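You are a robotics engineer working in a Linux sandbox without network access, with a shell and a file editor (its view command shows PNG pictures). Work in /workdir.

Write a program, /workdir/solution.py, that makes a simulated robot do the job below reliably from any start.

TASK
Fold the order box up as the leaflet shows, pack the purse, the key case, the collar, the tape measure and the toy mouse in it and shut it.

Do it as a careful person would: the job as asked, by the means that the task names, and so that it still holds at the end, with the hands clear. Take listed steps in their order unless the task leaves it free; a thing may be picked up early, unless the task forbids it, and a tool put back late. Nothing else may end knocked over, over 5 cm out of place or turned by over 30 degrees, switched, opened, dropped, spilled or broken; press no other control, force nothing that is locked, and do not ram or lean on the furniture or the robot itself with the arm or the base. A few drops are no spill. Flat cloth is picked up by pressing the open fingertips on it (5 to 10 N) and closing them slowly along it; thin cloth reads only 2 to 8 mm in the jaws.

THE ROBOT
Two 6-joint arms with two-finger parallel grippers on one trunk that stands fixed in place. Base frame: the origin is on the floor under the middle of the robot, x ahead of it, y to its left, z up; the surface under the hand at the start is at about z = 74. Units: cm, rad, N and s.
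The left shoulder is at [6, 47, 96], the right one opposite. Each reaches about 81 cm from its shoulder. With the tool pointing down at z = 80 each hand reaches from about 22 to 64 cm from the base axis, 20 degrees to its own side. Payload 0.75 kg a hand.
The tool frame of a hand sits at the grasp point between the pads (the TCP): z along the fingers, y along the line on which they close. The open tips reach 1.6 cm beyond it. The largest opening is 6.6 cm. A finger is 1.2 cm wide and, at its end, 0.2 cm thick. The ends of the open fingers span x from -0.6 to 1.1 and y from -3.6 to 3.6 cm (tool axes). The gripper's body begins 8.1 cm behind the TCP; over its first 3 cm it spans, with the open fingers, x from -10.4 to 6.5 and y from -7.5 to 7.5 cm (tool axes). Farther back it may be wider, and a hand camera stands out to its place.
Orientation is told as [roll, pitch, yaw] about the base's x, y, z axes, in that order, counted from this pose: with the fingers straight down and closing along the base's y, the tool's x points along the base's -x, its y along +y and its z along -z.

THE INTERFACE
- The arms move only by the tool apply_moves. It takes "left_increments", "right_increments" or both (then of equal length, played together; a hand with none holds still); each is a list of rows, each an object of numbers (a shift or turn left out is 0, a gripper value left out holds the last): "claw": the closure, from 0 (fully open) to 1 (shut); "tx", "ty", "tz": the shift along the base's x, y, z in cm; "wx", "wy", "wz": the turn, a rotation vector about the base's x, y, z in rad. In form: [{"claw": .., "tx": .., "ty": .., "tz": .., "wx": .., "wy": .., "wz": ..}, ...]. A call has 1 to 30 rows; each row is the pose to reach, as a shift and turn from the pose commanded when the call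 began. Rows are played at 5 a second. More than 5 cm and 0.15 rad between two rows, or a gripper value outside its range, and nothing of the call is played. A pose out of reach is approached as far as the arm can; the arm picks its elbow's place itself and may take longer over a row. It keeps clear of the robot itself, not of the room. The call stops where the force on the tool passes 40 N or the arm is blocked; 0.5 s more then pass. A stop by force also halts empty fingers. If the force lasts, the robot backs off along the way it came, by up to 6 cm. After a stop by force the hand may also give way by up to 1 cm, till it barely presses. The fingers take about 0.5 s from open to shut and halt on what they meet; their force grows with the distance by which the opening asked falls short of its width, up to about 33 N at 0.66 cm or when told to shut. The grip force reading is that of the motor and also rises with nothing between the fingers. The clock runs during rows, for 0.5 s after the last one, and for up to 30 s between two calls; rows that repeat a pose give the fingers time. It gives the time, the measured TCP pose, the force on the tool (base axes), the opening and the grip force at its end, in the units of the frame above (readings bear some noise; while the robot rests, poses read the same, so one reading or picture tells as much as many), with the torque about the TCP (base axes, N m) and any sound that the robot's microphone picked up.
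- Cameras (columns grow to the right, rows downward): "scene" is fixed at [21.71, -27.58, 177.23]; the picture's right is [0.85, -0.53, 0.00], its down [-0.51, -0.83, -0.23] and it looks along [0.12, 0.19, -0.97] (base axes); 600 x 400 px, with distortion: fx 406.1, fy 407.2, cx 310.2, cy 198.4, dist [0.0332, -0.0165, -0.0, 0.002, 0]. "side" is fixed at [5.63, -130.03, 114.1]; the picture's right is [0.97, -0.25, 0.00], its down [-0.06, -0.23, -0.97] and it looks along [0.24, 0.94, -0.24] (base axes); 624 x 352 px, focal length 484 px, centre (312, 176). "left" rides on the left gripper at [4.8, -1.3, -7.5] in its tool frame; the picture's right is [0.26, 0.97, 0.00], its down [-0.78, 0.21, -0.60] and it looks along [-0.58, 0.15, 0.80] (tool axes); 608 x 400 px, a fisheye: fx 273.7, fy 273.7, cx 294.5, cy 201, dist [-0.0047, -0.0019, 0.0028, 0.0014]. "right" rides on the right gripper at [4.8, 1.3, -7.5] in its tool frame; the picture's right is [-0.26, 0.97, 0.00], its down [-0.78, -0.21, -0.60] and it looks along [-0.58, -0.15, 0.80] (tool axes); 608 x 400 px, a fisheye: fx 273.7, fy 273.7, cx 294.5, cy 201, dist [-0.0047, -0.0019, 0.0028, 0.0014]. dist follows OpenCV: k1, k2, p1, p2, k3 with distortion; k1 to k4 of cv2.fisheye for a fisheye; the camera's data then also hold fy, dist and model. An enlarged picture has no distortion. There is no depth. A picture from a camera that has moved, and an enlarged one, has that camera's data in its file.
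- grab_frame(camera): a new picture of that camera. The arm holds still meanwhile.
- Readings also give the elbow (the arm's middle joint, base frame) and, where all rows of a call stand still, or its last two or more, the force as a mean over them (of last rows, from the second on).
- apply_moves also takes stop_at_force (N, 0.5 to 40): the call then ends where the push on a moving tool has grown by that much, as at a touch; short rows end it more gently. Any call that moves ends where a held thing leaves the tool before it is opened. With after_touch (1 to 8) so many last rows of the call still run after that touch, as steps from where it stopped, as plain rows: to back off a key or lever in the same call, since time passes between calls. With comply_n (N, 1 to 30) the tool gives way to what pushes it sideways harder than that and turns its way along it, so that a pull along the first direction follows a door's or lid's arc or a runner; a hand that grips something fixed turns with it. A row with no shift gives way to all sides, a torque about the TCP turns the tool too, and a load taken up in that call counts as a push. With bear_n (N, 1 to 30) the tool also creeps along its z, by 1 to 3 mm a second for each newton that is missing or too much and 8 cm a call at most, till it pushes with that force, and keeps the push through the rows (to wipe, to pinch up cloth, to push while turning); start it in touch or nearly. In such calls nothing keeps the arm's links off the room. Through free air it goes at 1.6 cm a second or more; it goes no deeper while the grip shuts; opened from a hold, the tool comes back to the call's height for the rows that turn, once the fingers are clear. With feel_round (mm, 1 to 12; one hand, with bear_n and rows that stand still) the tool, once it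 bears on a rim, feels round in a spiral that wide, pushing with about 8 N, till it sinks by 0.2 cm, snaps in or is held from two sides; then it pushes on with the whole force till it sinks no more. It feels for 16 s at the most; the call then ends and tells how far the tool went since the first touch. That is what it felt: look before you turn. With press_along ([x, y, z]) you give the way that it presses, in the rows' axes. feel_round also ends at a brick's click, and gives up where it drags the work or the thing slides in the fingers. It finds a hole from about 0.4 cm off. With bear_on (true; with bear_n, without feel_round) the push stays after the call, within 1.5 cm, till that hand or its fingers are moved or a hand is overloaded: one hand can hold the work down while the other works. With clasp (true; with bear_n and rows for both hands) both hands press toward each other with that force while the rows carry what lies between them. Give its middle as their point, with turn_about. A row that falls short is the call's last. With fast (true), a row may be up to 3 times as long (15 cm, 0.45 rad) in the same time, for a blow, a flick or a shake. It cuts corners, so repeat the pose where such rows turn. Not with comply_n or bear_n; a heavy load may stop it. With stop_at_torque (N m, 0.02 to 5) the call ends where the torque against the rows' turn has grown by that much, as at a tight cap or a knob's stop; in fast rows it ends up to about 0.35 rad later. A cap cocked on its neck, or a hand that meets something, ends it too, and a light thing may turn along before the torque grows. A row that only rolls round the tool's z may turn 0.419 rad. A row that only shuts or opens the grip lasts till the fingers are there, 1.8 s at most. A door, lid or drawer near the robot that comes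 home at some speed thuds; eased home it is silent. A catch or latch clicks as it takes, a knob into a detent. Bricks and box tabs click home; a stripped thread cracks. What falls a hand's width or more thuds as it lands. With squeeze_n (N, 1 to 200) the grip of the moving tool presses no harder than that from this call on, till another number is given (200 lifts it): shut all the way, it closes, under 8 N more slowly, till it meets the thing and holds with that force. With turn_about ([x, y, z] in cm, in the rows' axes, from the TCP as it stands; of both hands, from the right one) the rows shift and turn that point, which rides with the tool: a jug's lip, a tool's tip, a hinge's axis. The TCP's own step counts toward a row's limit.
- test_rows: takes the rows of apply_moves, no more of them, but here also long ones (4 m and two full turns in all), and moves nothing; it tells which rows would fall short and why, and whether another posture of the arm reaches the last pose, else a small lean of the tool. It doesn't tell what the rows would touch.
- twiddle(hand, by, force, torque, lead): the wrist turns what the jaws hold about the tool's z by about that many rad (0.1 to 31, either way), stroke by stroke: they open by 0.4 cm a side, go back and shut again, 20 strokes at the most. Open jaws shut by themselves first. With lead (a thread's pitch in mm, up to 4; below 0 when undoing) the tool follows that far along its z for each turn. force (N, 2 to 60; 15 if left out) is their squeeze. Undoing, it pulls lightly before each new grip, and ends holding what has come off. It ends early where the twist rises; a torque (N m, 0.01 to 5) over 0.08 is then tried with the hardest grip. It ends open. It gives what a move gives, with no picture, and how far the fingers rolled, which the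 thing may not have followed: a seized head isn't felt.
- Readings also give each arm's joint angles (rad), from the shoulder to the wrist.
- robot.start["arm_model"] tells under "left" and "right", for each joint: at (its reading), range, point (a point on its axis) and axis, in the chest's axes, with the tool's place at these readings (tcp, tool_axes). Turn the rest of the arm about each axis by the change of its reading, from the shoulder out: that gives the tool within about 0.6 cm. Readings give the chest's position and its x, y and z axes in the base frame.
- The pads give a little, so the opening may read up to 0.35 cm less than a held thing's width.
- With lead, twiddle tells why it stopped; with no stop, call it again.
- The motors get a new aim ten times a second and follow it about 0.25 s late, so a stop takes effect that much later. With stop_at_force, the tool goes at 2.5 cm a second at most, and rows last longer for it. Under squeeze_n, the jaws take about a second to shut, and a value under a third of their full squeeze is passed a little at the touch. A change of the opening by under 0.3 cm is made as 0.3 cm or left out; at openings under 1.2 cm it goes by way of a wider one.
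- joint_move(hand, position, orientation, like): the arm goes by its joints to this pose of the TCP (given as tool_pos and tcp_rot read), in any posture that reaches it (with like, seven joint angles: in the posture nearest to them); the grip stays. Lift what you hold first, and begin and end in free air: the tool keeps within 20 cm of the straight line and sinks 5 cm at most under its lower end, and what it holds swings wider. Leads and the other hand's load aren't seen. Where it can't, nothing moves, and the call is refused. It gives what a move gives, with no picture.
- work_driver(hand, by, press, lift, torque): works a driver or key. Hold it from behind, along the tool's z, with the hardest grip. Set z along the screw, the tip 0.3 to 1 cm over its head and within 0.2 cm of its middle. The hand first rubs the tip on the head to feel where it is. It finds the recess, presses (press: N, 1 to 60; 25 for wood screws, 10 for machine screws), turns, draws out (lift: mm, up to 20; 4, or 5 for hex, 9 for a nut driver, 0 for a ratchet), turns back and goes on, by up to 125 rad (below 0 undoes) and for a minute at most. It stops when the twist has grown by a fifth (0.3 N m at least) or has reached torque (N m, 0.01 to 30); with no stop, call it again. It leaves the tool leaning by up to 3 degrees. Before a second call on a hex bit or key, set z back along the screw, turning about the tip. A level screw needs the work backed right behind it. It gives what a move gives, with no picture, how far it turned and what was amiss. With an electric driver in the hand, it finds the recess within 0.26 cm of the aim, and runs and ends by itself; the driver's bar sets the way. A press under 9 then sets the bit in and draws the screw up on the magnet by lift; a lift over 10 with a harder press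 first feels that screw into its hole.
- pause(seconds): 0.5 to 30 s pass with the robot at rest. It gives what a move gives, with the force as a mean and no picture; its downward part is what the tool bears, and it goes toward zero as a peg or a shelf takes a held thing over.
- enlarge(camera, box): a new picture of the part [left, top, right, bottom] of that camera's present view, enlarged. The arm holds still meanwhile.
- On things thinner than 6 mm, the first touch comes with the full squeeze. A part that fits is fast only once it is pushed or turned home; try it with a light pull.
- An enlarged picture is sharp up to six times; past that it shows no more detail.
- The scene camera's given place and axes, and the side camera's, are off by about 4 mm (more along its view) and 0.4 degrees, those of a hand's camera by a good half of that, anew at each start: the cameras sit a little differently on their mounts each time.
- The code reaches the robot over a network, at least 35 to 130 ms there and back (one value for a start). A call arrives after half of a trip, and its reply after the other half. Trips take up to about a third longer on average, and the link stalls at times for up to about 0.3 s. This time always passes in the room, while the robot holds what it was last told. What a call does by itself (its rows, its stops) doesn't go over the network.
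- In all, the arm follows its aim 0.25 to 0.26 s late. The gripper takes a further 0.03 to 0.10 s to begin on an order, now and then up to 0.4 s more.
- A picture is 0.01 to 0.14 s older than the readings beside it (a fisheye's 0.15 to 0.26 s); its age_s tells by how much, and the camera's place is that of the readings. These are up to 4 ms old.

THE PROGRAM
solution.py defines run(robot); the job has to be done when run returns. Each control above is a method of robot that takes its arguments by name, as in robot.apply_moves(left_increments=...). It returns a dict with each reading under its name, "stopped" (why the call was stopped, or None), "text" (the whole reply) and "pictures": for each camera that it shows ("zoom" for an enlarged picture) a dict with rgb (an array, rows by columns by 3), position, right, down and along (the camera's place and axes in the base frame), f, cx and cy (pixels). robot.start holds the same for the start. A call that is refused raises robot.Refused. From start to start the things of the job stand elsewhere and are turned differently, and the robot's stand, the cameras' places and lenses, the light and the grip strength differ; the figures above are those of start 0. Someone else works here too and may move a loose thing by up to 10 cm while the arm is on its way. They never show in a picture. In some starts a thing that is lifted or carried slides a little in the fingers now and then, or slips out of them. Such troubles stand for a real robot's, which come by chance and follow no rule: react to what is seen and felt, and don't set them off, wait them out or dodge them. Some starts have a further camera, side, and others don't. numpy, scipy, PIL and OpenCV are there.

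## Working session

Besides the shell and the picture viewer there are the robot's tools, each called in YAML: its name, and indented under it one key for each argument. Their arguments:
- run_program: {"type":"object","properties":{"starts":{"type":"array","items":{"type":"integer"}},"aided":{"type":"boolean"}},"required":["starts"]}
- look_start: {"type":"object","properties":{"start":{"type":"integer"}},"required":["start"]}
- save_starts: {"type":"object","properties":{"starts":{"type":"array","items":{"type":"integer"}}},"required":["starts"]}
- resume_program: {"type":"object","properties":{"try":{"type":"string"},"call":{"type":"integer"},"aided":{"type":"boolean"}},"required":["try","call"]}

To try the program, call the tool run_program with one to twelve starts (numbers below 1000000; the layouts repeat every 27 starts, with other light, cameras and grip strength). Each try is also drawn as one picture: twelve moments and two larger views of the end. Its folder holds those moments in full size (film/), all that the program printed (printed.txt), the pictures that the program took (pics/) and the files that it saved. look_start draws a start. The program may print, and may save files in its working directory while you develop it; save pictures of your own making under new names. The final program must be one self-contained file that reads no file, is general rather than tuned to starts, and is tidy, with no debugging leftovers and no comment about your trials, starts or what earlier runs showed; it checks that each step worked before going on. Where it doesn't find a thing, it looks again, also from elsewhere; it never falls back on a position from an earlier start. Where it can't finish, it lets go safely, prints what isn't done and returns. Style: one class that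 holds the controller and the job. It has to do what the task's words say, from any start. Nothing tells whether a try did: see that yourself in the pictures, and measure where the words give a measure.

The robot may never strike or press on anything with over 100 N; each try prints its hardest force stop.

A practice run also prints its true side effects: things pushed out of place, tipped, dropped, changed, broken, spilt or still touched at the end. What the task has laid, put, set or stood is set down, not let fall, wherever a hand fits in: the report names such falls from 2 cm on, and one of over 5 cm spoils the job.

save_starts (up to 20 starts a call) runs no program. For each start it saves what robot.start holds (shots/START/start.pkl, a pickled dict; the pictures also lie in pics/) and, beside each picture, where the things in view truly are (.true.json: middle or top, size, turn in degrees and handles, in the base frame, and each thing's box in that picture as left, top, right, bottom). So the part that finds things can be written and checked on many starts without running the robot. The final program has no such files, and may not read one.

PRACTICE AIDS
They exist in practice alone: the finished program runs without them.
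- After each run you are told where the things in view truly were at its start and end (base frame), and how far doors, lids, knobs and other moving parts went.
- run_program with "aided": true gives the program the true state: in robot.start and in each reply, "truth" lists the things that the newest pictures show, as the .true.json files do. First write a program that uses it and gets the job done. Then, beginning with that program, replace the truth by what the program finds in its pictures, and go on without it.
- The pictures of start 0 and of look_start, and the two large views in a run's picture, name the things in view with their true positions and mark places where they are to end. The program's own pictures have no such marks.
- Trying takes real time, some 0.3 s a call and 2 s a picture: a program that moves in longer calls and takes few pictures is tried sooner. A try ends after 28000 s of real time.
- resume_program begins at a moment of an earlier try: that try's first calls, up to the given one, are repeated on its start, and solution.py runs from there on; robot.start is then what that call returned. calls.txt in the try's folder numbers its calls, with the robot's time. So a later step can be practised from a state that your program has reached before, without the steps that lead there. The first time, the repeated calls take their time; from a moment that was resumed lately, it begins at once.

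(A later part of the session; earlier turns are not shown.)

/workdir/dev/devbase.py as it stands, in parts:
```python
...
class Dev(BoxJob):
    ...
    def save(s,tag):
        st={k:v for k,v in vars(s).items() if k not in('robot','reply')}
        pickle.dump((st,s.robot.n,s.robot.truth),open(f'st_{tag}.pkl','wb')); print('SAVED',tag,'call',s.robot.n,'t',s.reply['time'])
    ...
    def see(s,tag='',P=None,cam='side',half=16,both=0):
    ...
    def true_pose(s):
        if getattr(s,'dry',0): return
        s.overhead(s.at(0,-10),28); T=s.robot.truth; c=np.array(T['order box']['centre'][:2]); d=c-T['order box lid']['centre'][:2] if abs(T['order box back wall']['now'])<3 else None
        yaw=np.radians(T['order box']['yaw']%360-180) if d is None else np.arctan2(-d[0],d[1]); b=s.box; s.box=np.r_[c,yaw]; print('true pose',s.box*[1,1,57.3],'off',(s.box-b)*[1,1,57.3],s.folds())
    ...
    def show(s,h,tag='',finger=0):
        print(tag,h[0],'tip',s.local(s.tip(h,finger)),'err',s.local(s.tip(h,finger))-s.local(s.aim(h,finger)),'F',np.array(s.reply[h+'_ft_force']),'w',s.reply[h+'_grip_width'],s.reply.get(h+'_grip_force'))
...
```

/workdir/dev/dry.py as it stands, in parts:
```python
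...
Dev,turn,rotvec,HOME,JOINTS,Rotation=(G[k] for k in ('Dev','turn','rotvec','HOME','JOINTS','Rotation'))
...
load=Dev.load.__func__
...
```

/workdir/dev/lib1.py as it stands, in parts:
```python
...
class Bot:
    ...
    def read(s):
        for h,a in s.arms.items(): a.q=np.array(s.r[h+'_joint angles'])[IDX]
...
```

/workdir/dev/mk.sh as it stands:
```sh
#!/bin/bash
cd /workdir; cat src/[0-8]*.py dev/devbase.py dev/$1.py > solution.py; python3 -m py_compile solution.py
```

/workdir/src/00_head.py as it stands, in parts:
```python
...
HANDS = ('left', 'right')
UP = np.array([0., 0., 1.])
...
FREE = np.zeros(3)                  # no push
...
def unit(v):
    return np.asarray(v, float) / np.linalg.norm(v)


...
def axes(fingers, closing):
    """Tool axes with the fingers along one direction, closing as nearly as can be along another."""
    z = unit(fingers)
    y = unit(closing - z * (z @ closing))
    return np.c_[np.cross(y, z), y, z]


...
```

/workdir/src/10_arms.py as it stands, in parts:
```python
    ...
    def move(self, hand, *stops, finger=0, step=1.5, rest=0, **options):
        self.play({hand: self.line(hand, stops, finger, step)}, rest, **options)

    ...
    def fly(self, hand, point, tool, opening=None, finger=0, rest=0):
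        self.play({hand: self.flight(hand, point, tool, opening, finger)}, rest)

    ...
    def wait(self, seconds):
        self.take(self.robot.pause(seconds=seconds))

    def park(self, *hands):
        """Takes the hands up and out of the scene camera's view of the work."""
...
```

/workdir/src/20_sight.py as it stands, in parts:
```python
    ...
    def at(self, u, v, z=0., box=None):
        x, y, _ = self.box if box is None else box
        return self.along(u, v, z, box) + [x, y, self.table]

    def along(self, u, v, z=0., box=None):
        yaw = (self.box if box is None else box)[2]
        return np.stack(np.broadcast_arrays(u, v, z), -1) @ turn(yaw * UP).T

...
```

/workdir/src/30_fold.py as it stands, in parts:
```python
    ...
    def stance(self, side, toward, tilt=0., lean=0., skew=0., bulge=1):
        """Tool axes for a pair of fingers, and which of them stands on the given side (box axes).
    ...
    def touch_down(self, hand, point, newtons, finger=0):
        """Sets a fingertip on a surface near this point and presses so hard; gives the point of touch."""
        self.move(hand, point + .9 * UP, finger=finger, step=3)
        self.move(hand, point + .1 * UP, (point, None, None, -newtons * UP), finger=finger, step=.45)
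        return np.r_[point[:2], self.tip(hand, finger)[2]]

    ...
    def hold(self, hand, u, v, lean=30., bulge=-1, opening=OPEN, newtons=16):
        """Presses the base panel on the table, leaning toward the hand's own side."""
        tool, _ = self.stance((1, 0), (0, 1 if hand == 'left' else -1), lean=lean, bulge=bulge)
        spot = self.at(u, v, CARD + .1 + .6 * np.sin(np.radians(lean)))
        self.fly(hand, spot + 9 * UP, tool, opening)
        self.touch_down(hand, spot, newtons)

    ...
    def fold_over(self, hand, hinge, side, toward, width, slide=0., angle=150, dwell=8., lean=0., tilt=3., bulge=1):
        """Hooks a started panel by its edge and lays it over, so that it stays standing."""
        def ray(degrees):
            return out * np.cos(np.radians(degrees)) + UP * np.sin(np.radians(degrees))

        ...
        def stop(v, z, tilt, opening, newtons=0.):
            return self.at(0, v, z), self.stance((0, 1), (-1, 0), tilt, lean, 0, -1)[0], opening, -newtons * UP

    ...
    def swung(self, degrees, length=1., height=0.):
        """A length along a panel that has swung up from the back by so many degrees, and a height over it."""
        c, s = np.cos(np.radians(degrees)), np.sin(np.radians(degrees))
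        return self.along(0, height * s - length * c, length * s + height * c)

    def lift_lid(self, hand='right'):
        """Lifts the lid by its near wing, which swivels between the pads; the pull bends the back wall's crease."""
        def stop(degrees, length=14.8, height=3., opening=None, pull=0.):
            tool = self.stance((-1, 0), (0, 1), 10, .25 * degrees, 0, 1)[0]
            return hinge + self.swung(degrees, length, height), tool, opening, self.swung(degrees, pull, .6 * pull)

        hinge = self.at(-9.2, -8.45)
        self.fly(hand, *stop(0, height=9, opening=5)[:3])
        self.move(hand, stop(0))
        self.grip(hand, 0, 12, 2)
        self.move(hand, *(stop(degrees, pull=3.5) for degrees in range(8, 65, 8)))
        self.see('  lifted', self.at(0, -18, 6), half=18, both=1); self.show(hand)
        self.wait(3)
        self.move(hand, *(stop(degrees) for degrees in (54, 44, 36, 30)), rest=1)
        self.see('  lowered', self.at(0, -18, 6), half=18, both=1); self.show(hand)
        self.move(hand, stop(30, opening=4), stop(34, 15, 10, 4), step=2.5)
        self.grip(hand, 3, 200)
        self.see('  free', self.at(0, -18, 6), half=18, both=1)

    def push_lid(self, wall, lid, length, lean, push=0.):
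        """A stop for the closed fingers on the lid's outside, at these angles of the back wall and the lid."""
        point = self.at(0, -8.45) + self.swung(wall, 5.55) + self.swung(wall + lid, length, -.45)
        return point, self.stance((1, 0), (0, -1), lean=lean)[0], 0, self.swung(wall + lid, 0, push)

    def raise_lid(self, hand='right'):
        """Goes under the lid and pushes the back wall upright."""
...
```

resume_program:
  try: "065_start4"
  call: 369
  aided: true

```text
start 4: the program crashed; ended at 753 s after 12 calls; force stops 1, the hardest at 40 N; side effects: order box roll is still touched; order box lid is still touched; picture: runs/066_start4/film.png
truly, at the start (base frame, cm): order box middle [42.6, -7.2, 74.1], turned 177.0 degrees; purse middle [69.6, 16.9, 74.9], turned -94.0 degrees; order box inside top [42.6, -7.3, 74.2], turned 177.0 degrees; key case middle [57.1, 29.5, 74.9], turned 137.0 degrees; collar middle [30.9, 17.4, 74.8], turned 144.0 degrees; tape measure middle [48.4, 18.5, 74.8], turned -140.0 degrees; toy mouse middle [58.8, 14.4, 74.9], turned -17.0 degrees; brass paw type middle [33.8, 30.0, 75.1], turned -90.0 degrees; brass e type middle [41.8, 30.0, 75.1], turned -90.0 degrees; brass h type middle [33.8, 35.5, 75.1], turned -90.0 degrees; brass s type middle [49.8, 30.0, 75.1], turned -90.0 degrees; order box right side middle [30.8, -6.6, 74.1], turned to 0.0 degrees (shut 90.0, open 0.0); thumb nut middle [33.8, 44.0, 74.8], turned -90.0 degrees; order box right front ear middle [31.4, 4.5, 74.1], turned to -0.0 degrees (shut 90.0, open 0.0); order box front wall middle [43.2, 4.0, 74.1], turned to -0.0 degrees (shut 90.0, open 0.0); order box wall top middle [43.3, 6.9, 74.1], turned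 to -0.0 degrees (shut 90.0, open 0.0)
truly, at the end (base frame, cm): order box middle [39.1, 6.8, 76.7], turned -175.0 degrees; purse middle [69.6, 16.9, 74.9], turned -94.0 degrees; order box inside top [39.1, 6.7, 76.8], turned -175.0 degrees; key case middle [57.1, 29.5, 74.9], turned 137.0 degrees; collar middle [30.9, 17.4, 74.8], turned 144.0 degrees; tape measure middle [48.4, 18.5, 74.8], turned -140.0 degrees; toy mouse middle [58.8, 14.4, 74.9], turned -17.0 degrees; order box wall top middle [38.3, 16.2, 79.3], turned to 87.6 degrees (shut 90.0, open 0.0); order box front wall middle [38.4, 15.6, 76.7], turned to 89.6 degrees (shut 90.0, open 0.0); order box inner wall middle [38.4, 15.2, 76.9], turned to 91.6 degrees (shut 90.0, open 0.0); order box lid flap middle [38.4, 14.9, 91.5], turned to 95.8 degrees (shut 90.0, open 0.0); order box lid middle [39.0, 7.1, 89.0], turned to 36.8 degrees (shut 90.0, open 0.0); order box right front ear middle [32.2, 14.9, 76.7], turned to 89.6 degrees (shut 90.0, open 0.0); order box right lid wing middle [29.5, 7.8, 87.5], turned to 69.5 degrees (shut 90.0, open 0.0); order box left lid wing middle [47.7, 9.4, 87.4], turned to 87.1 degrees (shut 90.0, open 0.0); order box right side middle [29.9, 6.8, 79.3], turned to 89.0 degrees (shut 90.0, open 0.0)
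truly, parts that move: order box right side turns from 90 (shut) to 0 (open) degrees: 0 at the start, 0 to 90.1 on the way, 89 at the end; order box right front ear turns from 90 (shut) to 0 (open) degrees: -0 at the start, -0 to 91 on the way, 89.6 at the end; order box front wall turns from 90 (shut) to 0 (open) degrees: -0 at the start, -0 to 90.6 on the way, 89.6 at the end; order box wall top turns from 90 (shut) to 0 (open) degrees: -0 at the start, -0 to 87.6 on the way, 87.6 at the end; order box inner wall turns from 90 (shut) to 0 (open) degrees: 91.6 at the start, 91.6 to 91.6 on the way, 91.6 at the end; order box left lid wing turns from 90 (shut) to 0 (open) degrees: 87.3 at the start, 87.1 to 87.3 on the way, 87.1 at the end; order box left side turns from 90 (shut) to 0 (open) degrees: 89.2 at the start, 89.1 to 89.2 on the way, 89.2 at the end; order box right back ear turns from 90 (shut) to 0 (open) degrees: 84.6 at the start, 84.6 to 90 on the way, 85.7 at the end
true pose [38.1  7.   2. ] off [-0.1   0.2  -0.61] RFE90? LFE90? RBE86 LBE88 LF96 RS89 LS89 WT88 FW90 IW92 BW34? RLW75? LLW87?
 l tip [0.11 8.14 6.04] err [0.11 0.04 0.14] F [-0.9  1.6 16.8] w 0.0 23.8
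SAVED p call 376 t 748.5
lid 35 [38.1, 7.0, 74.1] 2 0 RFE90? LFE90? RBE86? LBE88? LF96 L35 RS89 LS89 WT88 FW90 IW92 BW34? RLW75 LLW87
 r tip [-0.02 -0.54 17.09] err [-0.02 -0.06 -0.05] F [ -9.2 -13.4  -0.1] w 0.0 25.1
 l tip [0.21 8.12 6.07] err [0.21 0.02 0.17] F [-0.9  1.1 17.2] w 0.0 24.1
lid 55 [38.6, 6.9, 75.8] 4 12 RFE91 LFE90? RBE86? LBE88? LF96 L37 RS89 LS89 WT88 FW91 IW92 BW34? RLW72 LLW87
 r tip [ 0.45  3.19 18.  ] err [0.45 0.43 4.05] F [-12.5 -20.7  17.4] w 0.0 25.4
 l tip [0.49 8.95 5.87] err [ 0.49  0.85 -0.03] F [-3.1 14.8 24.8] w 0.0 23.6
NOTE 381 ['stopped in row 3 (right hand): the force on the tool passed its limit at 40 N (the readings are from after the stop); the commanded pose is now the measured one']
Traceback (most recent call last):
  File "solution.py", line 863, in run
    j.move('right',j.push_lid(w,l,r,lean),step=1.2,rest=1); j.see(f'lid {l}',P,half=13,both=l>60); j.show('right'); j.show('left')
    ~~~~~~^^^^^^^^^^^^^^^^^^^^^^^^^^^^^^^^^^^^^^^^^^^^^^^^
  File "solution.py", line 312, in move
    self.play({hand: self.line(hand, stops, finger, step)}, rest, **options)
    ~~~~~~~~~^^^^^^^^^^^^^^^^^^^^^^^^^^^^^^^^^^^^^^^^^^^^^^^^^^^^^^^^^^^^^^^
  File "solution.py", line 279, in play
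    raise Trouble(f'a move was stopped: {stop}')
<run_path>.Trouble: a move was stopped: stopped in row 3 (right hand): the force on the tool passed its limit at 40 N (the readings are from after the stop); the commanded pose is now the measured one
```

```bash
cd /workdir; python3 dev/mont.py 066 4 0.62
```

```text
/workdir/runs/066_start4 4
```

View /workdir/dev/v.png

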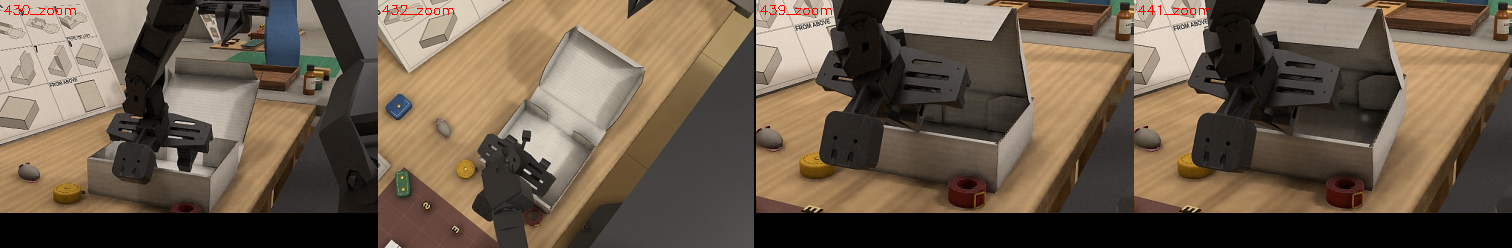

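```bash
cd /workdir; python3 dev/mont.py 066 2 1.25 2 3 'film/*1[12]*'; ls runs/066_start4/film
```

```text
/workdir/runs/066_start4 3
00_683s.png
01_683s.png
02_683s.png
03_720s.png
04_720s.png
05_720s.png
06_720s.png
07_720s.png
08_720s.png
09_753s.png
10_753s.png
11_753s.png
```

View /workdir/dev/v.png

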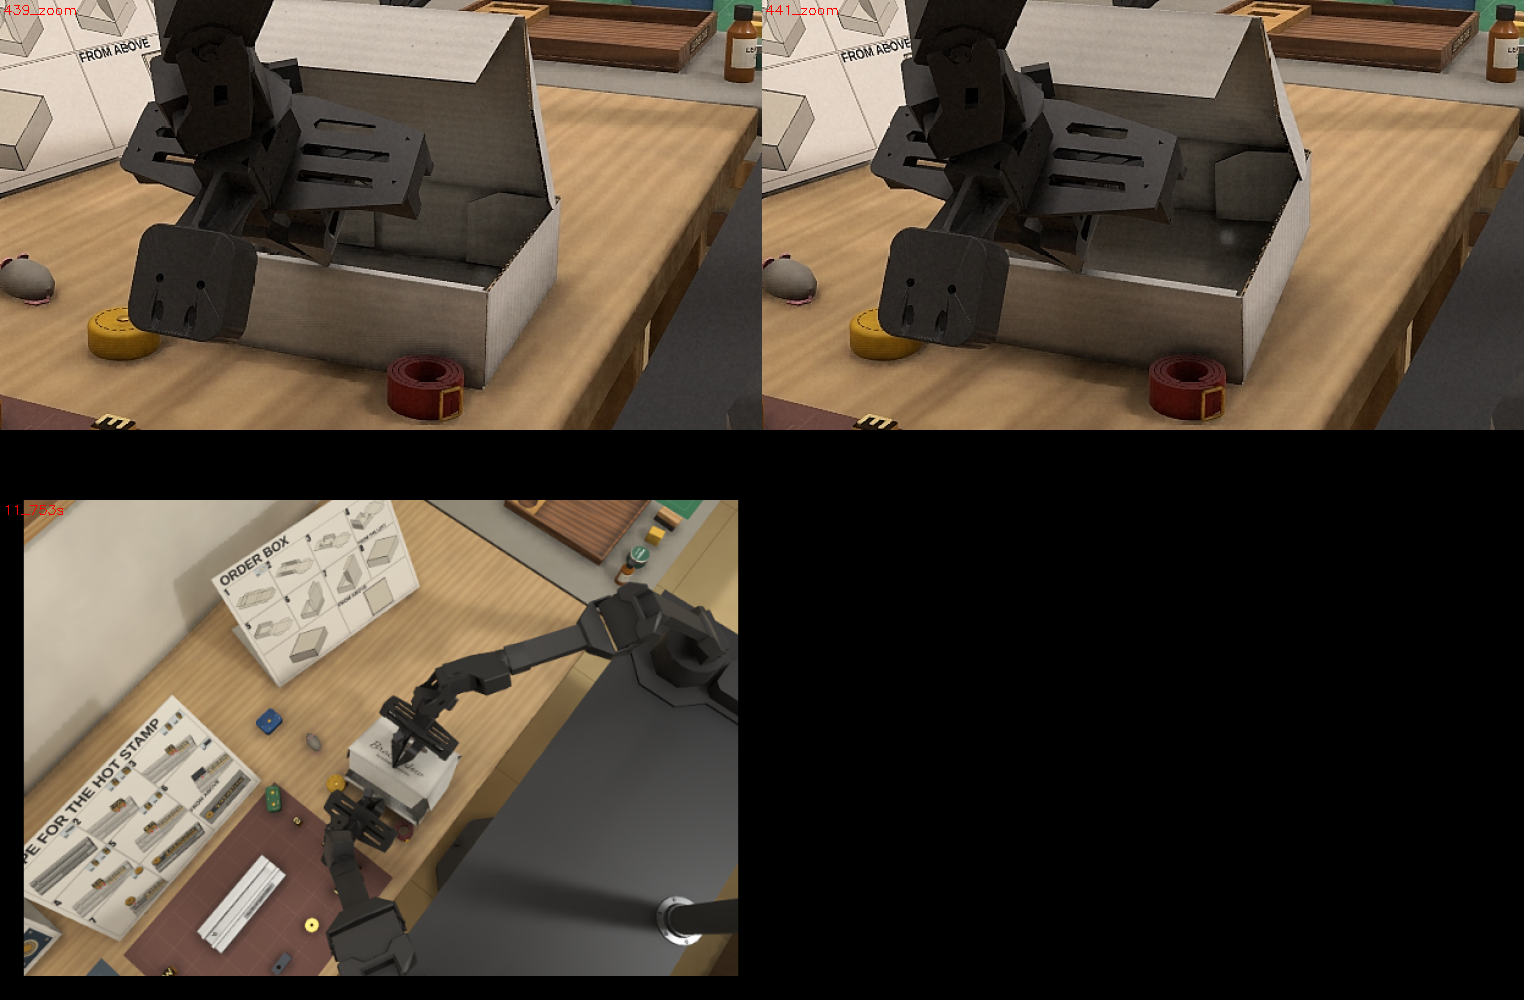

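```bash
cd /workdir; python3 - <<'E'
p='src/30_fold.py'; s=open(p).read()
s=s.replace("""            tool = self.stance((-1, 0), (0, 1), 10, .25 * degrees, 0, 1)[0]
""","""            normal = self.along(-1, 0) + self.swung(degrees, 0, .22)
            fingers = self.swung(.2 * degrees, 0, -1)
            tool = axes(fingers - unit(normal) * (fingers @ unit(normal)), normal)
""").replace("hinge = self.at(-9.2, -8.45)","hinge = self.at(-8.15, -8.45)").replace("for degrees in (54, 44, 36, 30)), rest=1)","for degrees in (54, 44, 34, 26)), rest=1)").replace("stop(30, opening=4), stop(34, 15, 10, 4)","stop(26, opening=4), stop(32, 15, 10, 4)")
open(p,'w').write(s)
E
cat > dev/x3.py <<'E'
def run(robot):
    j=Dev.load(robot,'061_start4','h'); at=j.at; dry=getattr(j,'dry',0); j.verbose=0; P=at(0,0,6)
    j.move('left',(at(-2,-18.5,.8),None,None,FREE),at(0,-17,3),step=3)
    j.hold('left',0,-18,31,1,opening=5,newtons=22)
    print('near'); j.fold_over('right',(-8.8,-24),(-1,0),(0,-1),4.65,lean=16,angle=168,dwell=8)
    print('far'); j.fold_over('right',(8.8,-24),(1,0),(0,-1),4.65,lean=16,angle=168,dwell=8)
    print('flap'); j.fold_over('right',(2,-30.1),(0,-1),(1,0),4.6,lean=5,tilt=20,angle=168,dwell=12)
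    j.move('left',(at(0,-18,.8),None,None,FREE),at(0,-12,12),step=3); j.true_pose()
    j.hold('left',0,-1,28,1,opening=4.5,newtons=18); j.save('m')
    j.lift_lid(); j.raise_lid()
    j.move('left',(at(0,-1,.8),None,None,FREE),at(0,3,12),step=3); j.true_pose(); j.save('o')
    top=at(0,8.1,5.9)
    j.fly('left',top+4*UP,j.stance((1,0),(0,1),lean=40,bulge=1)[0],0); j.touch_down('left',top,12); j.show('left')
    j.move('right',at(0,-30,6),step=3)
    j.move('right',*(j.push_lid(w,l,13+w/100,45) for w,l in ((25,0),(35,2),(50,4),(65,6),(80,8),(92,12))),step=2)
    j.save('p')
    for w,l,r,lean in ((91,35,14,40),(90,55,14,35),(89,65,13.9,33),(88,73,13.8,30),(88,80,13.8,30)):
        j.move('right',j.push_lid(w,l,r,lean),step=1.2,rest=1); j.see(f'lid {l}',P,half=13,both=l>60); j.show('right'); j.show('left')
    j.save('q')
    j.move('left',(top+j.along(0,.5,.6),None,None,FREE),top+j.along(0,7,7),step=2)
    j.move('right',j.push_lid(90,90,13.8,28,5),j.push_lid(90,90,13.8,28,18),step=.6,rest=3); j.see('shut',P,half=13,both=1); j.show('right')
    j.wait(6)
    j.move('right',j.push_lid(90,89,13.8,28,0),at(0,5,14),step=.8); j.see('free',P,half=13,both=1)
    j.park(*HANDS); j.wait(5); j.see('end',P,half=13,both=1)
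E
dev/mk.sh x3; python3 dev/dry.py 2>&1 | grep "!!\|dry\|Error\|Trouble"
```

```text
  !! t=7 hands 11.4 table 1.2 platform 12.4 elbow 0.76 ['left']
  !! t=73 hands 8.5 table 1.3 platform 12.5 elbow 0.76 ['left']
dry end t= 165.99999999999997
```

resume_program:
  try: "061_start4"
  call: 300
  aided: true

```text
start 4: the program ran to its end; ended at 764 s after 91 calls; force stops 0; side effects: none; picture: runs/067_start4/film.png
truly, at the start (base frame, cm): order box middle [42.6, -7.2, 74.1], turned 177.0 degrees; purse middle [69.6, 16.9, 74.9], turned -94.0 degrees; order box inside top [42.6, -7.3, 74.2], turned 177.0 degrees; key case middle [57.1, 29.5, 74.9], turned 137.0 degrees; collar middle [30.9, 17.4, 74.8], turned 144.0 degrees; tape measure middle [48.4, 18.5, 74.8], turned -140.0 degrees; toy mouse middle [58.8, 14.4, 74.9], turned -17.0 degrees; brass paw type middle [33.8, 30.0, 75.1], turned -90.0 degrees; brass e type middle [41.8, 30.0, 75.1], turned -90.0 degrees; brass h type middle [33.8, 35.5, 75.1], turned -90.0 degrees; brass s type middle [49.8, 30.0, 75.1], turned -90.0 degrees; order box right side middle [30.8, -6.6, 74.1], turned to 0.0 degrees (shut 90.0, open 0.0); thumb nut middle [33.8, 44.0, 74.8], turned -90.0 degrees; order box right front ear middle [31.4, 4.5, 74.1], turned to -0.0 degrees (shut 90.0, open 0.0); order box front wall middle [43.2, 4.0, 74.1], turned to -0.0 degrees (shut 90.0, open 0.0); order box wall top middle [43.3, 6.9, 74.1], turned to -0.0 degrees (shut 90.0, open 0.0)
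truly, at the end (base frame, cm): order box middle [38.4, 6.6, 74.1], turned 180.0 degrees; purse middle [69.6, 16.9, 74.9], turned -94.0 degrees; order box inside top [38.4, 6.5, 74.2], turned 180.0 degrees; key case middle [57.1, 29.5, 74.9], turned 137.0 degrees; collar middle [30.9, 17.4, 74.8], turned 144.0 degrees; tape measure middle [48.4, 18.5, 74.8], turned -140.0 degrees; toy mouse middle [58.8, 14.4, 74.9], turned -17.0 degrees; oil bottle middle [27.3, -63.3, 77.9], turned -90.0 degrees; thumb nut middle [33.8, 44.0, 74.8], turned -90.0 degrees; end stop middle [33.8, 53.2, 74.7], turned -90.0 degrees; brass h type middle [33.8, 35.5, 75.1], turned -90.0 degrees; brass paw type middle [33.8, 30.0, 75.1], turned -90.0 degrees; dubbin tin middle [27.3, -70.5, 75.4], turned -90.0 degrees; type holder middle [47.8, 49.5, 76.0], turned -90.0 degrees; brass e type middle [41.8, 30.0, 75.1], turned -90.0 degrees; brass s type middle [49.8, 30.0, 75.1], turned -90.0 degrees
truly, parts that move: order box right side turns from 90 (shut) to 0 (open) degrees: 0 at the start, 0 to 90.2 on the way, 89.4 at the end; order box right front ear turns from 90 (shut) to 0 (open) degrees: -0 at the start, -0 to 90.1 on the way, 89.6 at the end; order box front wall turns from 90 (shut) to 0 (open) degrees: -0 at the start, -0 to 90.5 on the way, 89.5 at the end; order box wall top turns from 90 (shut) to 0 (open) degrees: -0 at the start, -0 to 87.6 on the way, 87.6 at the end; order box inner wall turns from 90 (shut) to 0 (open) degrees: 91.7 at the start, 91.6 to 91.7 on the way, 91.6 at the end; order box left front ear turns from 90 (shut) to 0 (open) degrees: 89.6 at the start, 89.6 to 90.6 on the way, 89.6 at the end; order box left back ear turns from 90 (shut) to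 0 (open) degrees: 87.8 at the start, 87.2 to 88.1 on the way, 88.1 at the end; order box right back ear turns from 90 (shut) to 0 (open) degrees: 85.2 at the start, 84.6 to 90 on the way, 85.8 at the end
.6, 74.1] 0 0 RFE90 LFE90 RBE85 LBE88 LF104? L6? RS89 LS89 WT88 FW90 IW92 BW71? RLW101? LLW103?
  under [38.5, 6.6, 74.1] 0 0 RFE90 LFE90? RBE85 LBE88? LF104 RS89 LS89 WT88 FW90 IW92 BW71? RLW101? LLW103?
  up [38.5, 6.6, 74.1] 0 0 RFE90? LFE90? RBE90 LBE88? LF104 L14 RS89 LS89 WT88 FW90 IW92 BW90 RLW101? LLW103?
  free [38.5, 6.6, 74.1] 0 0 RFE90 LFE90? RBE86 LBE88 LF104 L14? RS89 LS89 WT88 FW90 IW92 BW90? RLW101? LLW103?
true pose [38.5  6.7  0. ] off [-0.1   0.1  -0.26] RFE90 LFE90 RBE86 LBE88? LF104 L14? RS89 LS89 WT88 FW90 IW92 BW90? RLW101? LLW103?
SAVED o call 360 t 718.1
 l tip [0.   8.04 6.08] err [ 0.   -0.06  0.18] F [ 0.   1.8 17.6] w 0.0 25.0
SAVED p call 365 t 728.0
lid 35 [38.5, 6.7, 74.1] 0 0 RFE90 LFE91 RBE86? LBE88? LF104 L35 RS89? LS89? WT88 FW90 IW92 BW90? RLW101 LLW103
 r tip [ 0.06 -0.58 17.12] err [ 0.06 -0.09 -0.02] F [ -9.8 -12.6  -0.3] w 0.0 25.6
 l tip [0.04 8.05 6.07] err [ 0.04 -0.05  0.17] F [-2.2  1.3 18. ] w 0.0 24.9
lid 55 [38.5, 6.7, 74.1] 0 0 RFE90 LFE90 RBE86? LBE88? LF104 L53 RS89? LS89? WT88 FW90 IW92 BW90? RLW101 LLW103
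 r tip [ 0.08  2.67 13.93] err [ 0.08 -0.09 -0.02] F [-11.2 -15.8  -0.2] w 0.0 25.5
 l tip [0.06 8.06 6.06] err [ 0.06 -0.04  0.16] F [-1.5  0.9 17.5] w 0.0 25.6
lid 65 [38.5, 6.7, 74.1] 0 0 RFE90 LFE90 RBE86? LBE88? LF103 L62 RS89? LS89? WT88 FW90 IW92 BW90? RLW101 LLW103
 r tip [ 0.    3.75 12.21] err [ 0.   -0.    0.16] F [-11.1 -15.7   0.3] w 0.0 24.5
 l tip [0.06 8.06 6.06] err [ 0.06 -0.04  0.16] F [-2.4  1.1 18. ] w 0.0 25.4
lid 73 [38.5, 6.7, 74.1] 0 0 RFE90 LFE90 RBE86? LBE88? LF103 L69 RS89? LS89? WT88 FW90 IW92 BW90? RLW101 LLW103
 r tip [ 0.02  4.24 10.61] err [ 0.02 -0.01  0.14] F [-12.2 -17.9   0.5] w 0.0 24.8
 l tip [0.06 8.06 6.06] err [ 0.06 -0.04  0.16] F [-1.   0.4 17.6] w 0.0 25.5
lid 80 [38.5, 6.6, 74.1] 0 0 RFE90 LFE90 RBE86? LBE88? LF103 L77 RS89? LS89? WT88 FW90 IW92 BW90? RLW101 LLW102
 r tip [0.07 4.74 8.83] err [ 0.07 -0.02 -0.02] F [ -8.6 -13.9   3.7] w 0.0 25.2
 l tip [0.05 8.07 6.05] err [ 0.05 -0.03  0.15] F [-1.3  0.4 17.3] w 0.0 25.1
SAVED q call 378 t 735.2
shut [38.5, 6.7, 74.1] 0 0 RFE90 LFE90 RBE86? LBE88? LF104 L92 RS89? LS89? WT88 FW90 IW92 BW90? RLW101 LLW102
 r tip [-0.11  5.03  5.32] err [-0.11 -0.32 -0.68] F [-0.5 -1.8 15.3] w 0.0 25.7
free [38.4, 6.6, 74.1] 0 0 RFE90 LFE90 RBE86? LBE88? LF103 L65 RS89? LS89? WT88 FW90 IW92 BW90? RLW102 LLW102
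end [38.4, 6.6, 74.1] 0 0 RFE90? LFE90? RBE86? LBE88? LF103? L64? RS89? LS89? WT88? FW90? IW92? BW90? RLW102? LLW102?
```

```bash
cd /workdir; python3 dev/mont.py 067 4 0.62 -16:; head -c 3500 runs/067_start4/printed.txt
```

```text
/workdir/runs/067_start4 16
near
  tip angle 168 r 3.6 push 3.0
  over [38.7, 6.4, 74.1] 0 0 RFE90? LFE90? RBE85 LBE87 LF13 RS90 LS89 WT88? FW90? IW92? RLW171 LLW12
  free [38.7, 6.5, 74.1] 0 0 RFE90? LFE90? RBE85 LBE87 LF13 RS90 LS89 WT88? FW90? IW92? RLW102 LLW12
far
  tip angle 169 r 3.4 push 4.0
  over [38.7, 6.5, 74.1] 0 0 RFE90? LFE90? RBE85 LBE87 LF13 RS90 LS89 WT88? FW90? IW92? RLW102 LLW172
  free [38.7, 6.5, 74.1] 0 0 RFE90? LFE90? RBE85 LBE87 LF13 RS90 LS89 WT88? FW90? IW92? RLW102 LLW103
flap
  tip angle 168 r 3.5 push 4.0
  over [38.7, 6.5, 74.1] 0 0 RFE90? LFE90? RBE85 LBE87 LF169 RS90 LS89 WT88? FW90? IW92? RLW102 LLW103
  free [38.6, 6.5, 74.1] 0 0 RFE90? LFE90? RBE85 LBE87 LF103 RS90 LS89 WT88? FW90? IW92? RLW102 LLW103
true pose [38.6   6.6   0.26] off [-0.3  0.7 -0. ] RFE90? LFE90? RBE85 LBE87 LF103 RS90 LS89 WT88? FW90? IW92? RLW102 LLW103
SAVED m call 333 t 668.3
  lifted [38.5, 6.6, 74.1] 0 0 RFE90? LFE90? RBE85? LBE87? LF103 L-11 RS89 LS89 WT88 FW90 IW92 BW70 RLW102 LLW103?
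 r tip [ -8.01 -12.47  14.82] err [ 0.14 -0.23  0.2 ] F [ -8.5 -18.5  -1.8] w 0.13 13.8
  lowered [38.5, 6.6, 74.1] 0 0 RFE90? LFE90? RBE85 LBE87? LF104 L6 RS89 LS89 WT88 FW90 IW92 BW71? RLW101 LLW103?
 r tip [ -8.15 -20.35   9.17] err [-0.    0.09 -0.01] F [ 9.1 12.2 -3.5] w 0.13 14.1
  free [38.5, 6.6, 74.1] 0 0 RFE90 LFE90 RBE85 LBE88 LF104? L6? RS89 LS89 WT88 FW90 IW92 BW71? RLW101? LLW103?
  under [38.5, 6.6, 74.1] 0 0 RFE90 LFE90? RBE85 LBE88? LF104 RS89 LS89 WT88 FW90 IW92 BW71? RLW101? LLW103?
  up [38.5, 6.6, 74.1] 0 0 RFE90? LFE90? RBE90 LBE88? LF104 L14 RS89 LS89 WT88 FW90 IW92 BW90 RLW101? LLW103?
  free [38.5, 6.6, 74.1] 0 0 RFE90 LFE90? RBE86 LBE88 LF104 L14? RS89 LS89 WT88 FW90 IW92 BW90? RLW101? LLW103?
true pose [38.5  6.7  0. ] off [-0.1   0.1  -0.26] RFE90 LFE90 RBE86 LBE88? LF104 L14? RS89 LS89 WT88 FW90 IW92 BW90? RLW101? LLW103?
SAVED o call 360 t 718.1
 l tip [0.   8.04 6.08] err [ 0.   -0.06  0.18] F [ 0.   1.8 17.6] w 0.0 25.0
SAVED p call 365 t 728.0
lid 35 [38.5, 6.7, 74.1] 0 0 RFE90 LFE91 RBE86? LBE88? LF104 L35 RS89? LS89? WT88 FW90 IW92 BW90? RLW101 LLW103
 r tip [ 0.06 -0.58 17.12] err [ 0.06 -0.09 -0.02] F [ -9.8 -12.6  -0.3] w 0.0 25.6
 l tip [0.04 8.05 6.07] err [ 0.04 -0.05  0.17] F [-2.2  1.3 18. ] w 0.0 24.9
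lid 55 [38.5, 6.7, 74.1] 0 0 RFE90 LFE90 RBE86? LBE88? LF104 L53 RS89? LS89? WT88 FW90 IW92 BW90? RLW101 LLW103
 r tip [ 0.08  2.67 13.93] err [ 0.08 -0.09 -0.02] F [-11.2 -15.8  -0.2] w 0.0 25.5
 l tip [0.06 8.06 6.06] err [ 0.06 -0.04  0.16] F [-1.5  0.9 17.5] w 0.0 25.6
lid 65 [38.5, 6.7, 74.1] 0 0 RFE90 LFE90 RBE86? LBE88? LF103 L62 RS89? LS89? WT88 FW90 IW92 BW90? RLW101 LLW103
 r tip [ 0.    3.75 12.21] err [ 0.   -0.    0.16] F [-11.1 -15.7   0.3] w 0.0 24.5
 l tip [0.06 8.06 6.06] err [ 0.06 -0.04  0.16] F [-2.4  1.1 18. ] w 0.0 25.4
lid 73 [38.5, 6.7, 74.1] 0 0 RFE90 LFE90 RBE86? LBE88? LF103 L69 RS89? LS89? WT88 FW90 IW92 BW90? RLW101 LLW103
 r tip [ 0.02  4.24 10.61] err [ 0.02 -0.01  0.14] F [-12.2 -17.9   0.5] w 0.0 24.8
 l tip [0.06 8.06 6.06] err [ 0.06 -0.04  0.16] F [-1.   0.4 17.6] w 0.0 25.5
lid 80 [38.5, 6.6, 74.1] 0 0 RFE90 LFE90 RBE86? LBE88? LF103 L77 RS89? LS89? WT88 FW90 IW92 BW90? RLW101 LLW102
 r tip [0.07 4.74 8.83] err [ 0.07 -0.02 -0.02] F [ -8.6 -13.9   3.7] w 0.0 25.2
 l tip [0.05 8.07 6.05] err [ 0.05 -0.03  0.15] F [-1.3  0.4 17.3] w 0.0 25.1
SAVED q call 378 t 735.2
shut [38.5, 6.7, 74.1] 0 0 RFE90 LFE90 RBE86? LBE88? LF104 L92 RS89? LS89? WT88 FW90 IW92 BW90? RLW101 LLW102
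 r tip [-0.11  5.03  5.
```

View /workdir/dev/v.png

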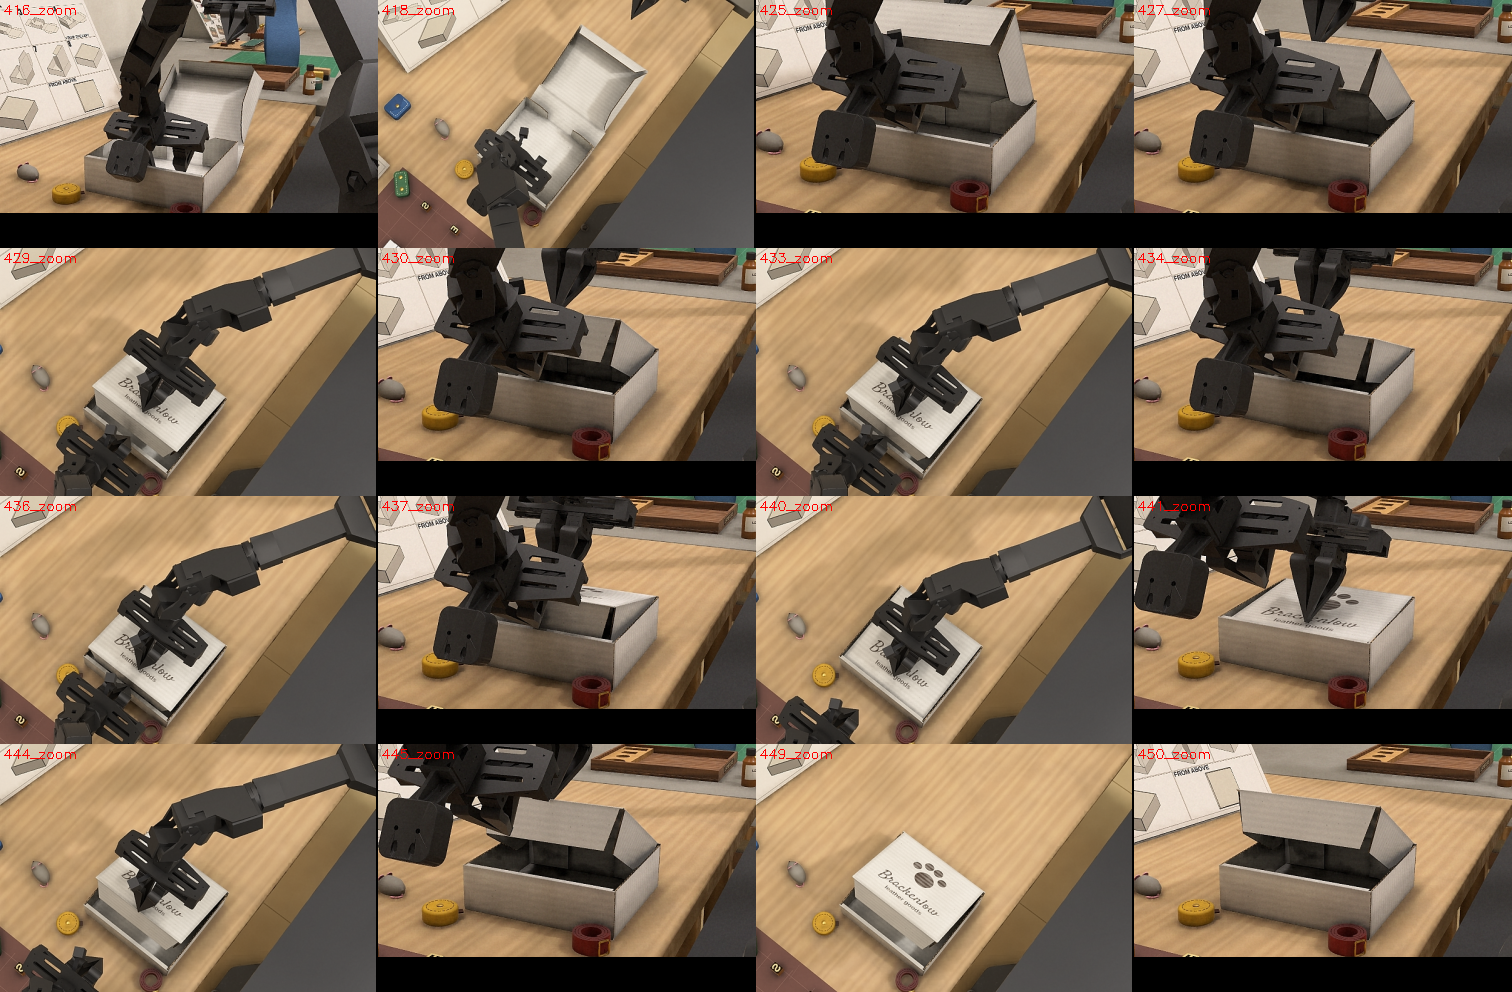

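```bash
cd /workdir; cat > dev/x4.py <<'E'
def run(robot):
    j=Dev.load(robot,'067_start4','m'); at=j.at; dry=getattr(j,'dry',0); P=at(-9,-22,2)
    j.move('left',(at(0,-1,.8),None,None,FREE),at(0,-1,12),step=3)
    j.hold('left',0,-18,31,1,opening=5,newtons=22)
    tool,f=j.stance((-1,0),(0,-1),0,16,0,1)
    h=at(-8.8,-24,.3); ray=lambda d,r:h+j.along(-r*np.cos(np.radians(d)),0,r*np.sin(np.radians(d)))
    j.fly('right',ray(135,4)+5*UP,tool,0); j.move('right',ray(135,4))
    for low in (60,30,5):
        j.move('right',*(ray(d,3.6) for d in range(120,low-1,-5) if d%15==0 or d==low),step=.9,rest=3); j.see(f'pushed {low}',P,half=9,both=1)
        j.wait(8)
        j.move('right',*(ray(d,3.6) for d in range(low,126,15)),ray(135,4),step=.9,rest=3); j.see('back',P,half=9,both=1)
E
dev/mk.sh x4; python3 dev/dry.py 2>&1 | grep "!!\|dry\|Error\|Trouble"; python3 - <<'E'
import json,glob
print(sorted(glob.glob('/workdir/runs/067_start4/pics/*'))[-4:])
E
tail -5 runs/067_start4/calls.txt; tail -c 600 runs/067_start4/printed.txt
```

```text
  !! t=8 hands 9.4 table 1.3 platform 12.3 elbow 0.84 ['left']
  !! t=49 hands 5.7 table 8.3 platform 1.4 elbow 2.09 ['right']
  !! t=61 hands 5.7 table 8.3 platform 1.4 elbow 2.07 ['right']
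dry end t= 61.39999999999999
['/workdir/runs/067_start4/pics/449_zoom.json', '/workdir/runs/067_start4/pics/449_zoom.png', '/workdir/runs/067_start4/pics/450_zoom.json', '/workdir/runs/067_start4/pics/450_zoom.png']
387 751.9 s apply_moves
388 757.9 s apply_moves
389 763.5 s pause
390 763.5 s enlarge
391 763.6 s enlarge
tip [0.07 4.74 8.83] err [ 0.07 -0.02 -0.02] F [ -8.6 -13.9   3.7] w 0.0 25.2
 l tip [0.05 8.07 6.05] err [ 0.05 -0.03  0.15] F [-1.3  0.4 17.3] w 0.0 25.1
SAVED q call 378 t 735.2
shut [38.5, 6.7, 74.1] 0 0 RFE90 LFE90 RBE86? LBE88? LF104 L92 RS89? LS89? WT88 FW90 IW92 BW90? RLW101 LLW102
 r tip [-0.11  5.03  5.32] err [-0.11 -0.32 -0.68] F [-0.5 -1.8 15.3] w 0.0 25.7
free [38.4, 6.6, 74.1] 0 0 RFE90 LFE90 RBE86? LBE88? LF103 L65 RS89? LS89? WT88 FW90 IW92 BW90? RLW102 LLW102
end [38.4, 6.6, 74.1] 0 0 RFE90? LFE90? RBE86? LBE88? LF103? L64? RS89? LS89? WT88? FW90? IW92? BW90? RLW102? LLW102?
```

resume_program:
  try: "067_start4"
  call: 333
  aided: true

```text
start 4: the program ran to its end; ended at 732 s after 27 calls; force stops 0; side effects: order box lid is still touched; picture: runs/068_start4/film.png
truly, at the start (base frame, cm): order box middle [42.6, -7.2, 74.1], turned 177.0 degrees; purse middle [69.6, 16.9, 74.9], turned -94.0 degrees; order box inside top [42.6, -7.3, 74.2], turned 177.0 degrees; key case middle [57.1, 29.5, 74.9], turned 137.0 degrees; collar middle [30.9, 17.4, 74.8], turned 144.0 degrees; tape measure middle [48.4, 18.5, 74.8], turned -140.0 degrees; toy mouse middle [58.8, 14.4, 74.9], turned -17.0 degrees; brass paw type middle [33.8, 30.0, 75.1], turned -90.0 degrees; brass e type middle [41.8, 30.0, 75.1], turned -90.0 degrees; brass h type middle [33.8, 35.5, 75.1], turned -90.0 degrees; brass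 s type middle [49.8, 30.0, 75.1], turned -90.0 degrees; order box right side middle [30.8, -6.6, 74.1], turned to 0.0 degrees (shut 90.0, open 0.0); thumb nut middle [33.8, 44.0, 74.8], turned -90.0 degrees; order box right front ear middle [31.4, 4.5, 74.1], turned to -0.0 degrees (shut 90.0, open 0.0); order box front wall middle [43.2, 4.0, 74.1], turned to -0.0 degrees (shut 90.0, open 0.0); order box wall top middle [43.3, 6.9, 74.1], turned to -0.0 degrees (shut 90.0, open 0.0)
truly, at the end (base frame, cm): order box middle [38.5, 6.9, 74.1], turned -180.0 degrees; purse middle [69.6, 16.9, 74.9], turned -94.0 degrees; order box inside top [38.5, 6.8, 74.2], turned -180.0 degrees; key case middle [57.1, 29.5, 74.9], turned 137.0 degrees; collar middle [30.9, 17.5, 74.8], turned 144.0 degrees; tape measure middle [48.4, 18.5, 74.8], turned -140.0 degrees; toy mouse middle [58.8, 14.4, 74.9], turned -17.0 degrees; order box lid middle [38.5, -15.0, 74.1], turned to 0.1 degrees (shut 90.0, open 0.0); order box right lid wing middle [27.8, -15.4, 75.0], turned to 26.4 degrees (shut 90.0, open 0.0); order box back wall middle [38.5, -4.2, 74.1], turned to -0.1 degrees (shut 90.0, open 0.0); order box lid flap middle [38.5, -22.6, 76.3], turned to 103.3 degrees (shut 90.0, open 0.0); order box left lid wing middle [46.8, -15.4, 76.2], turned to 102.8 degrees (shut 90.0, open 0.0); order box right back ear middle [32.3, -1.6, 76.8], turned to 84.6 degrees (shut 90.0, open 0.0); order box left back ear middle [44.7, -1.4, 76.8], turned to 87.2 degrees (shut 90.0, open 0.0); order box right side middle [29.4, 6.9, 76.8], turned to 90.0 degrees (shut 90.0, open 0.0); order box left side middle [47.6, 7.0, 76.8], turned to 89.1 degrees (shut 90.0, open 0.0)
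truly, parts that move: order box right side turns from 90 (shut) to 0 (open) degrees: 0 at the start, 0 to 90.1 on the way, 90 at the end; order box right front ear turns from 90 (shut) to 0 (open) degrees: -0 at the start, -0 to 89.6 on the way, 89.6 at the end; order box front wall turns from 90 (shut) to 0 (open) degrees: -0 at the start, -0 to 89.5 on the way, 89.5 at the end; order box wall top turns from 90 (shut) to 0 (open) degrees: -0 at the start, -0 to 87.6 on the way, 87.6 at the end; order box lid turns from 90 (shut) to 0 (open) degrees: 0.1 at the start, 0 to 0.1 on the way, 0.1 at the end; order box back wall turns from 90 (shut) to 0 (open) degrees: -0.1 at the start, -0.1 to -0 on the way, -0.1 at the end; order box right lid wing turns from 90 (shut) to 0 (open) degrees: 14.7 at the start, 0.8 to 171.1 on the way, 26.4 at the end; order box right back ear turns from 90 (shut) to 0 (open) degrees: 84.7 at the start, 84.6 to 84.7 on the way, 84.6 at the end
pushed 60 [38.5, 6.9, 74.1] 0 0 RFE90? LFE90? RBE85 LBE87 LF103 RS90 LS89 WT88? FW90? IW92? RLW52 LLW103
back [38.5, 6.9, 74.1] 0 0 RFE90? LFE90? RBE85 LBE87 LF103 RS90 LS89 WT88? FW90? IW92? RLW78 LLW103
pushed 30 [38.5, 6.9, 74.1] 0 0 RFE90? LFE90? RBE85 LBE87 LF103 RS90 LS89 WT88? FW90? IW92? RLW27 LLW103
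back [38.5, 6.9, 74.1] 0 0 RFE90? LFE90? RBE85 LBE87 LF103 RS90 LS89 WT88? FW90? IW92? RLW50 LLW103
pushed 5 [38.5, 6.9, 74.1] 0 0 RFE90? LFE90? RBE85 LBE87 LF103 RS90 LS89 WT88? FW90? IW92? RLW2 LLW103
back [38.5, 6.9, 74.1] 0 0 RFE90? LFE90? RBE85 LBE87 LF103 RS90 LS89 WT88? FW90? IW92? RLW26 LLW103
```

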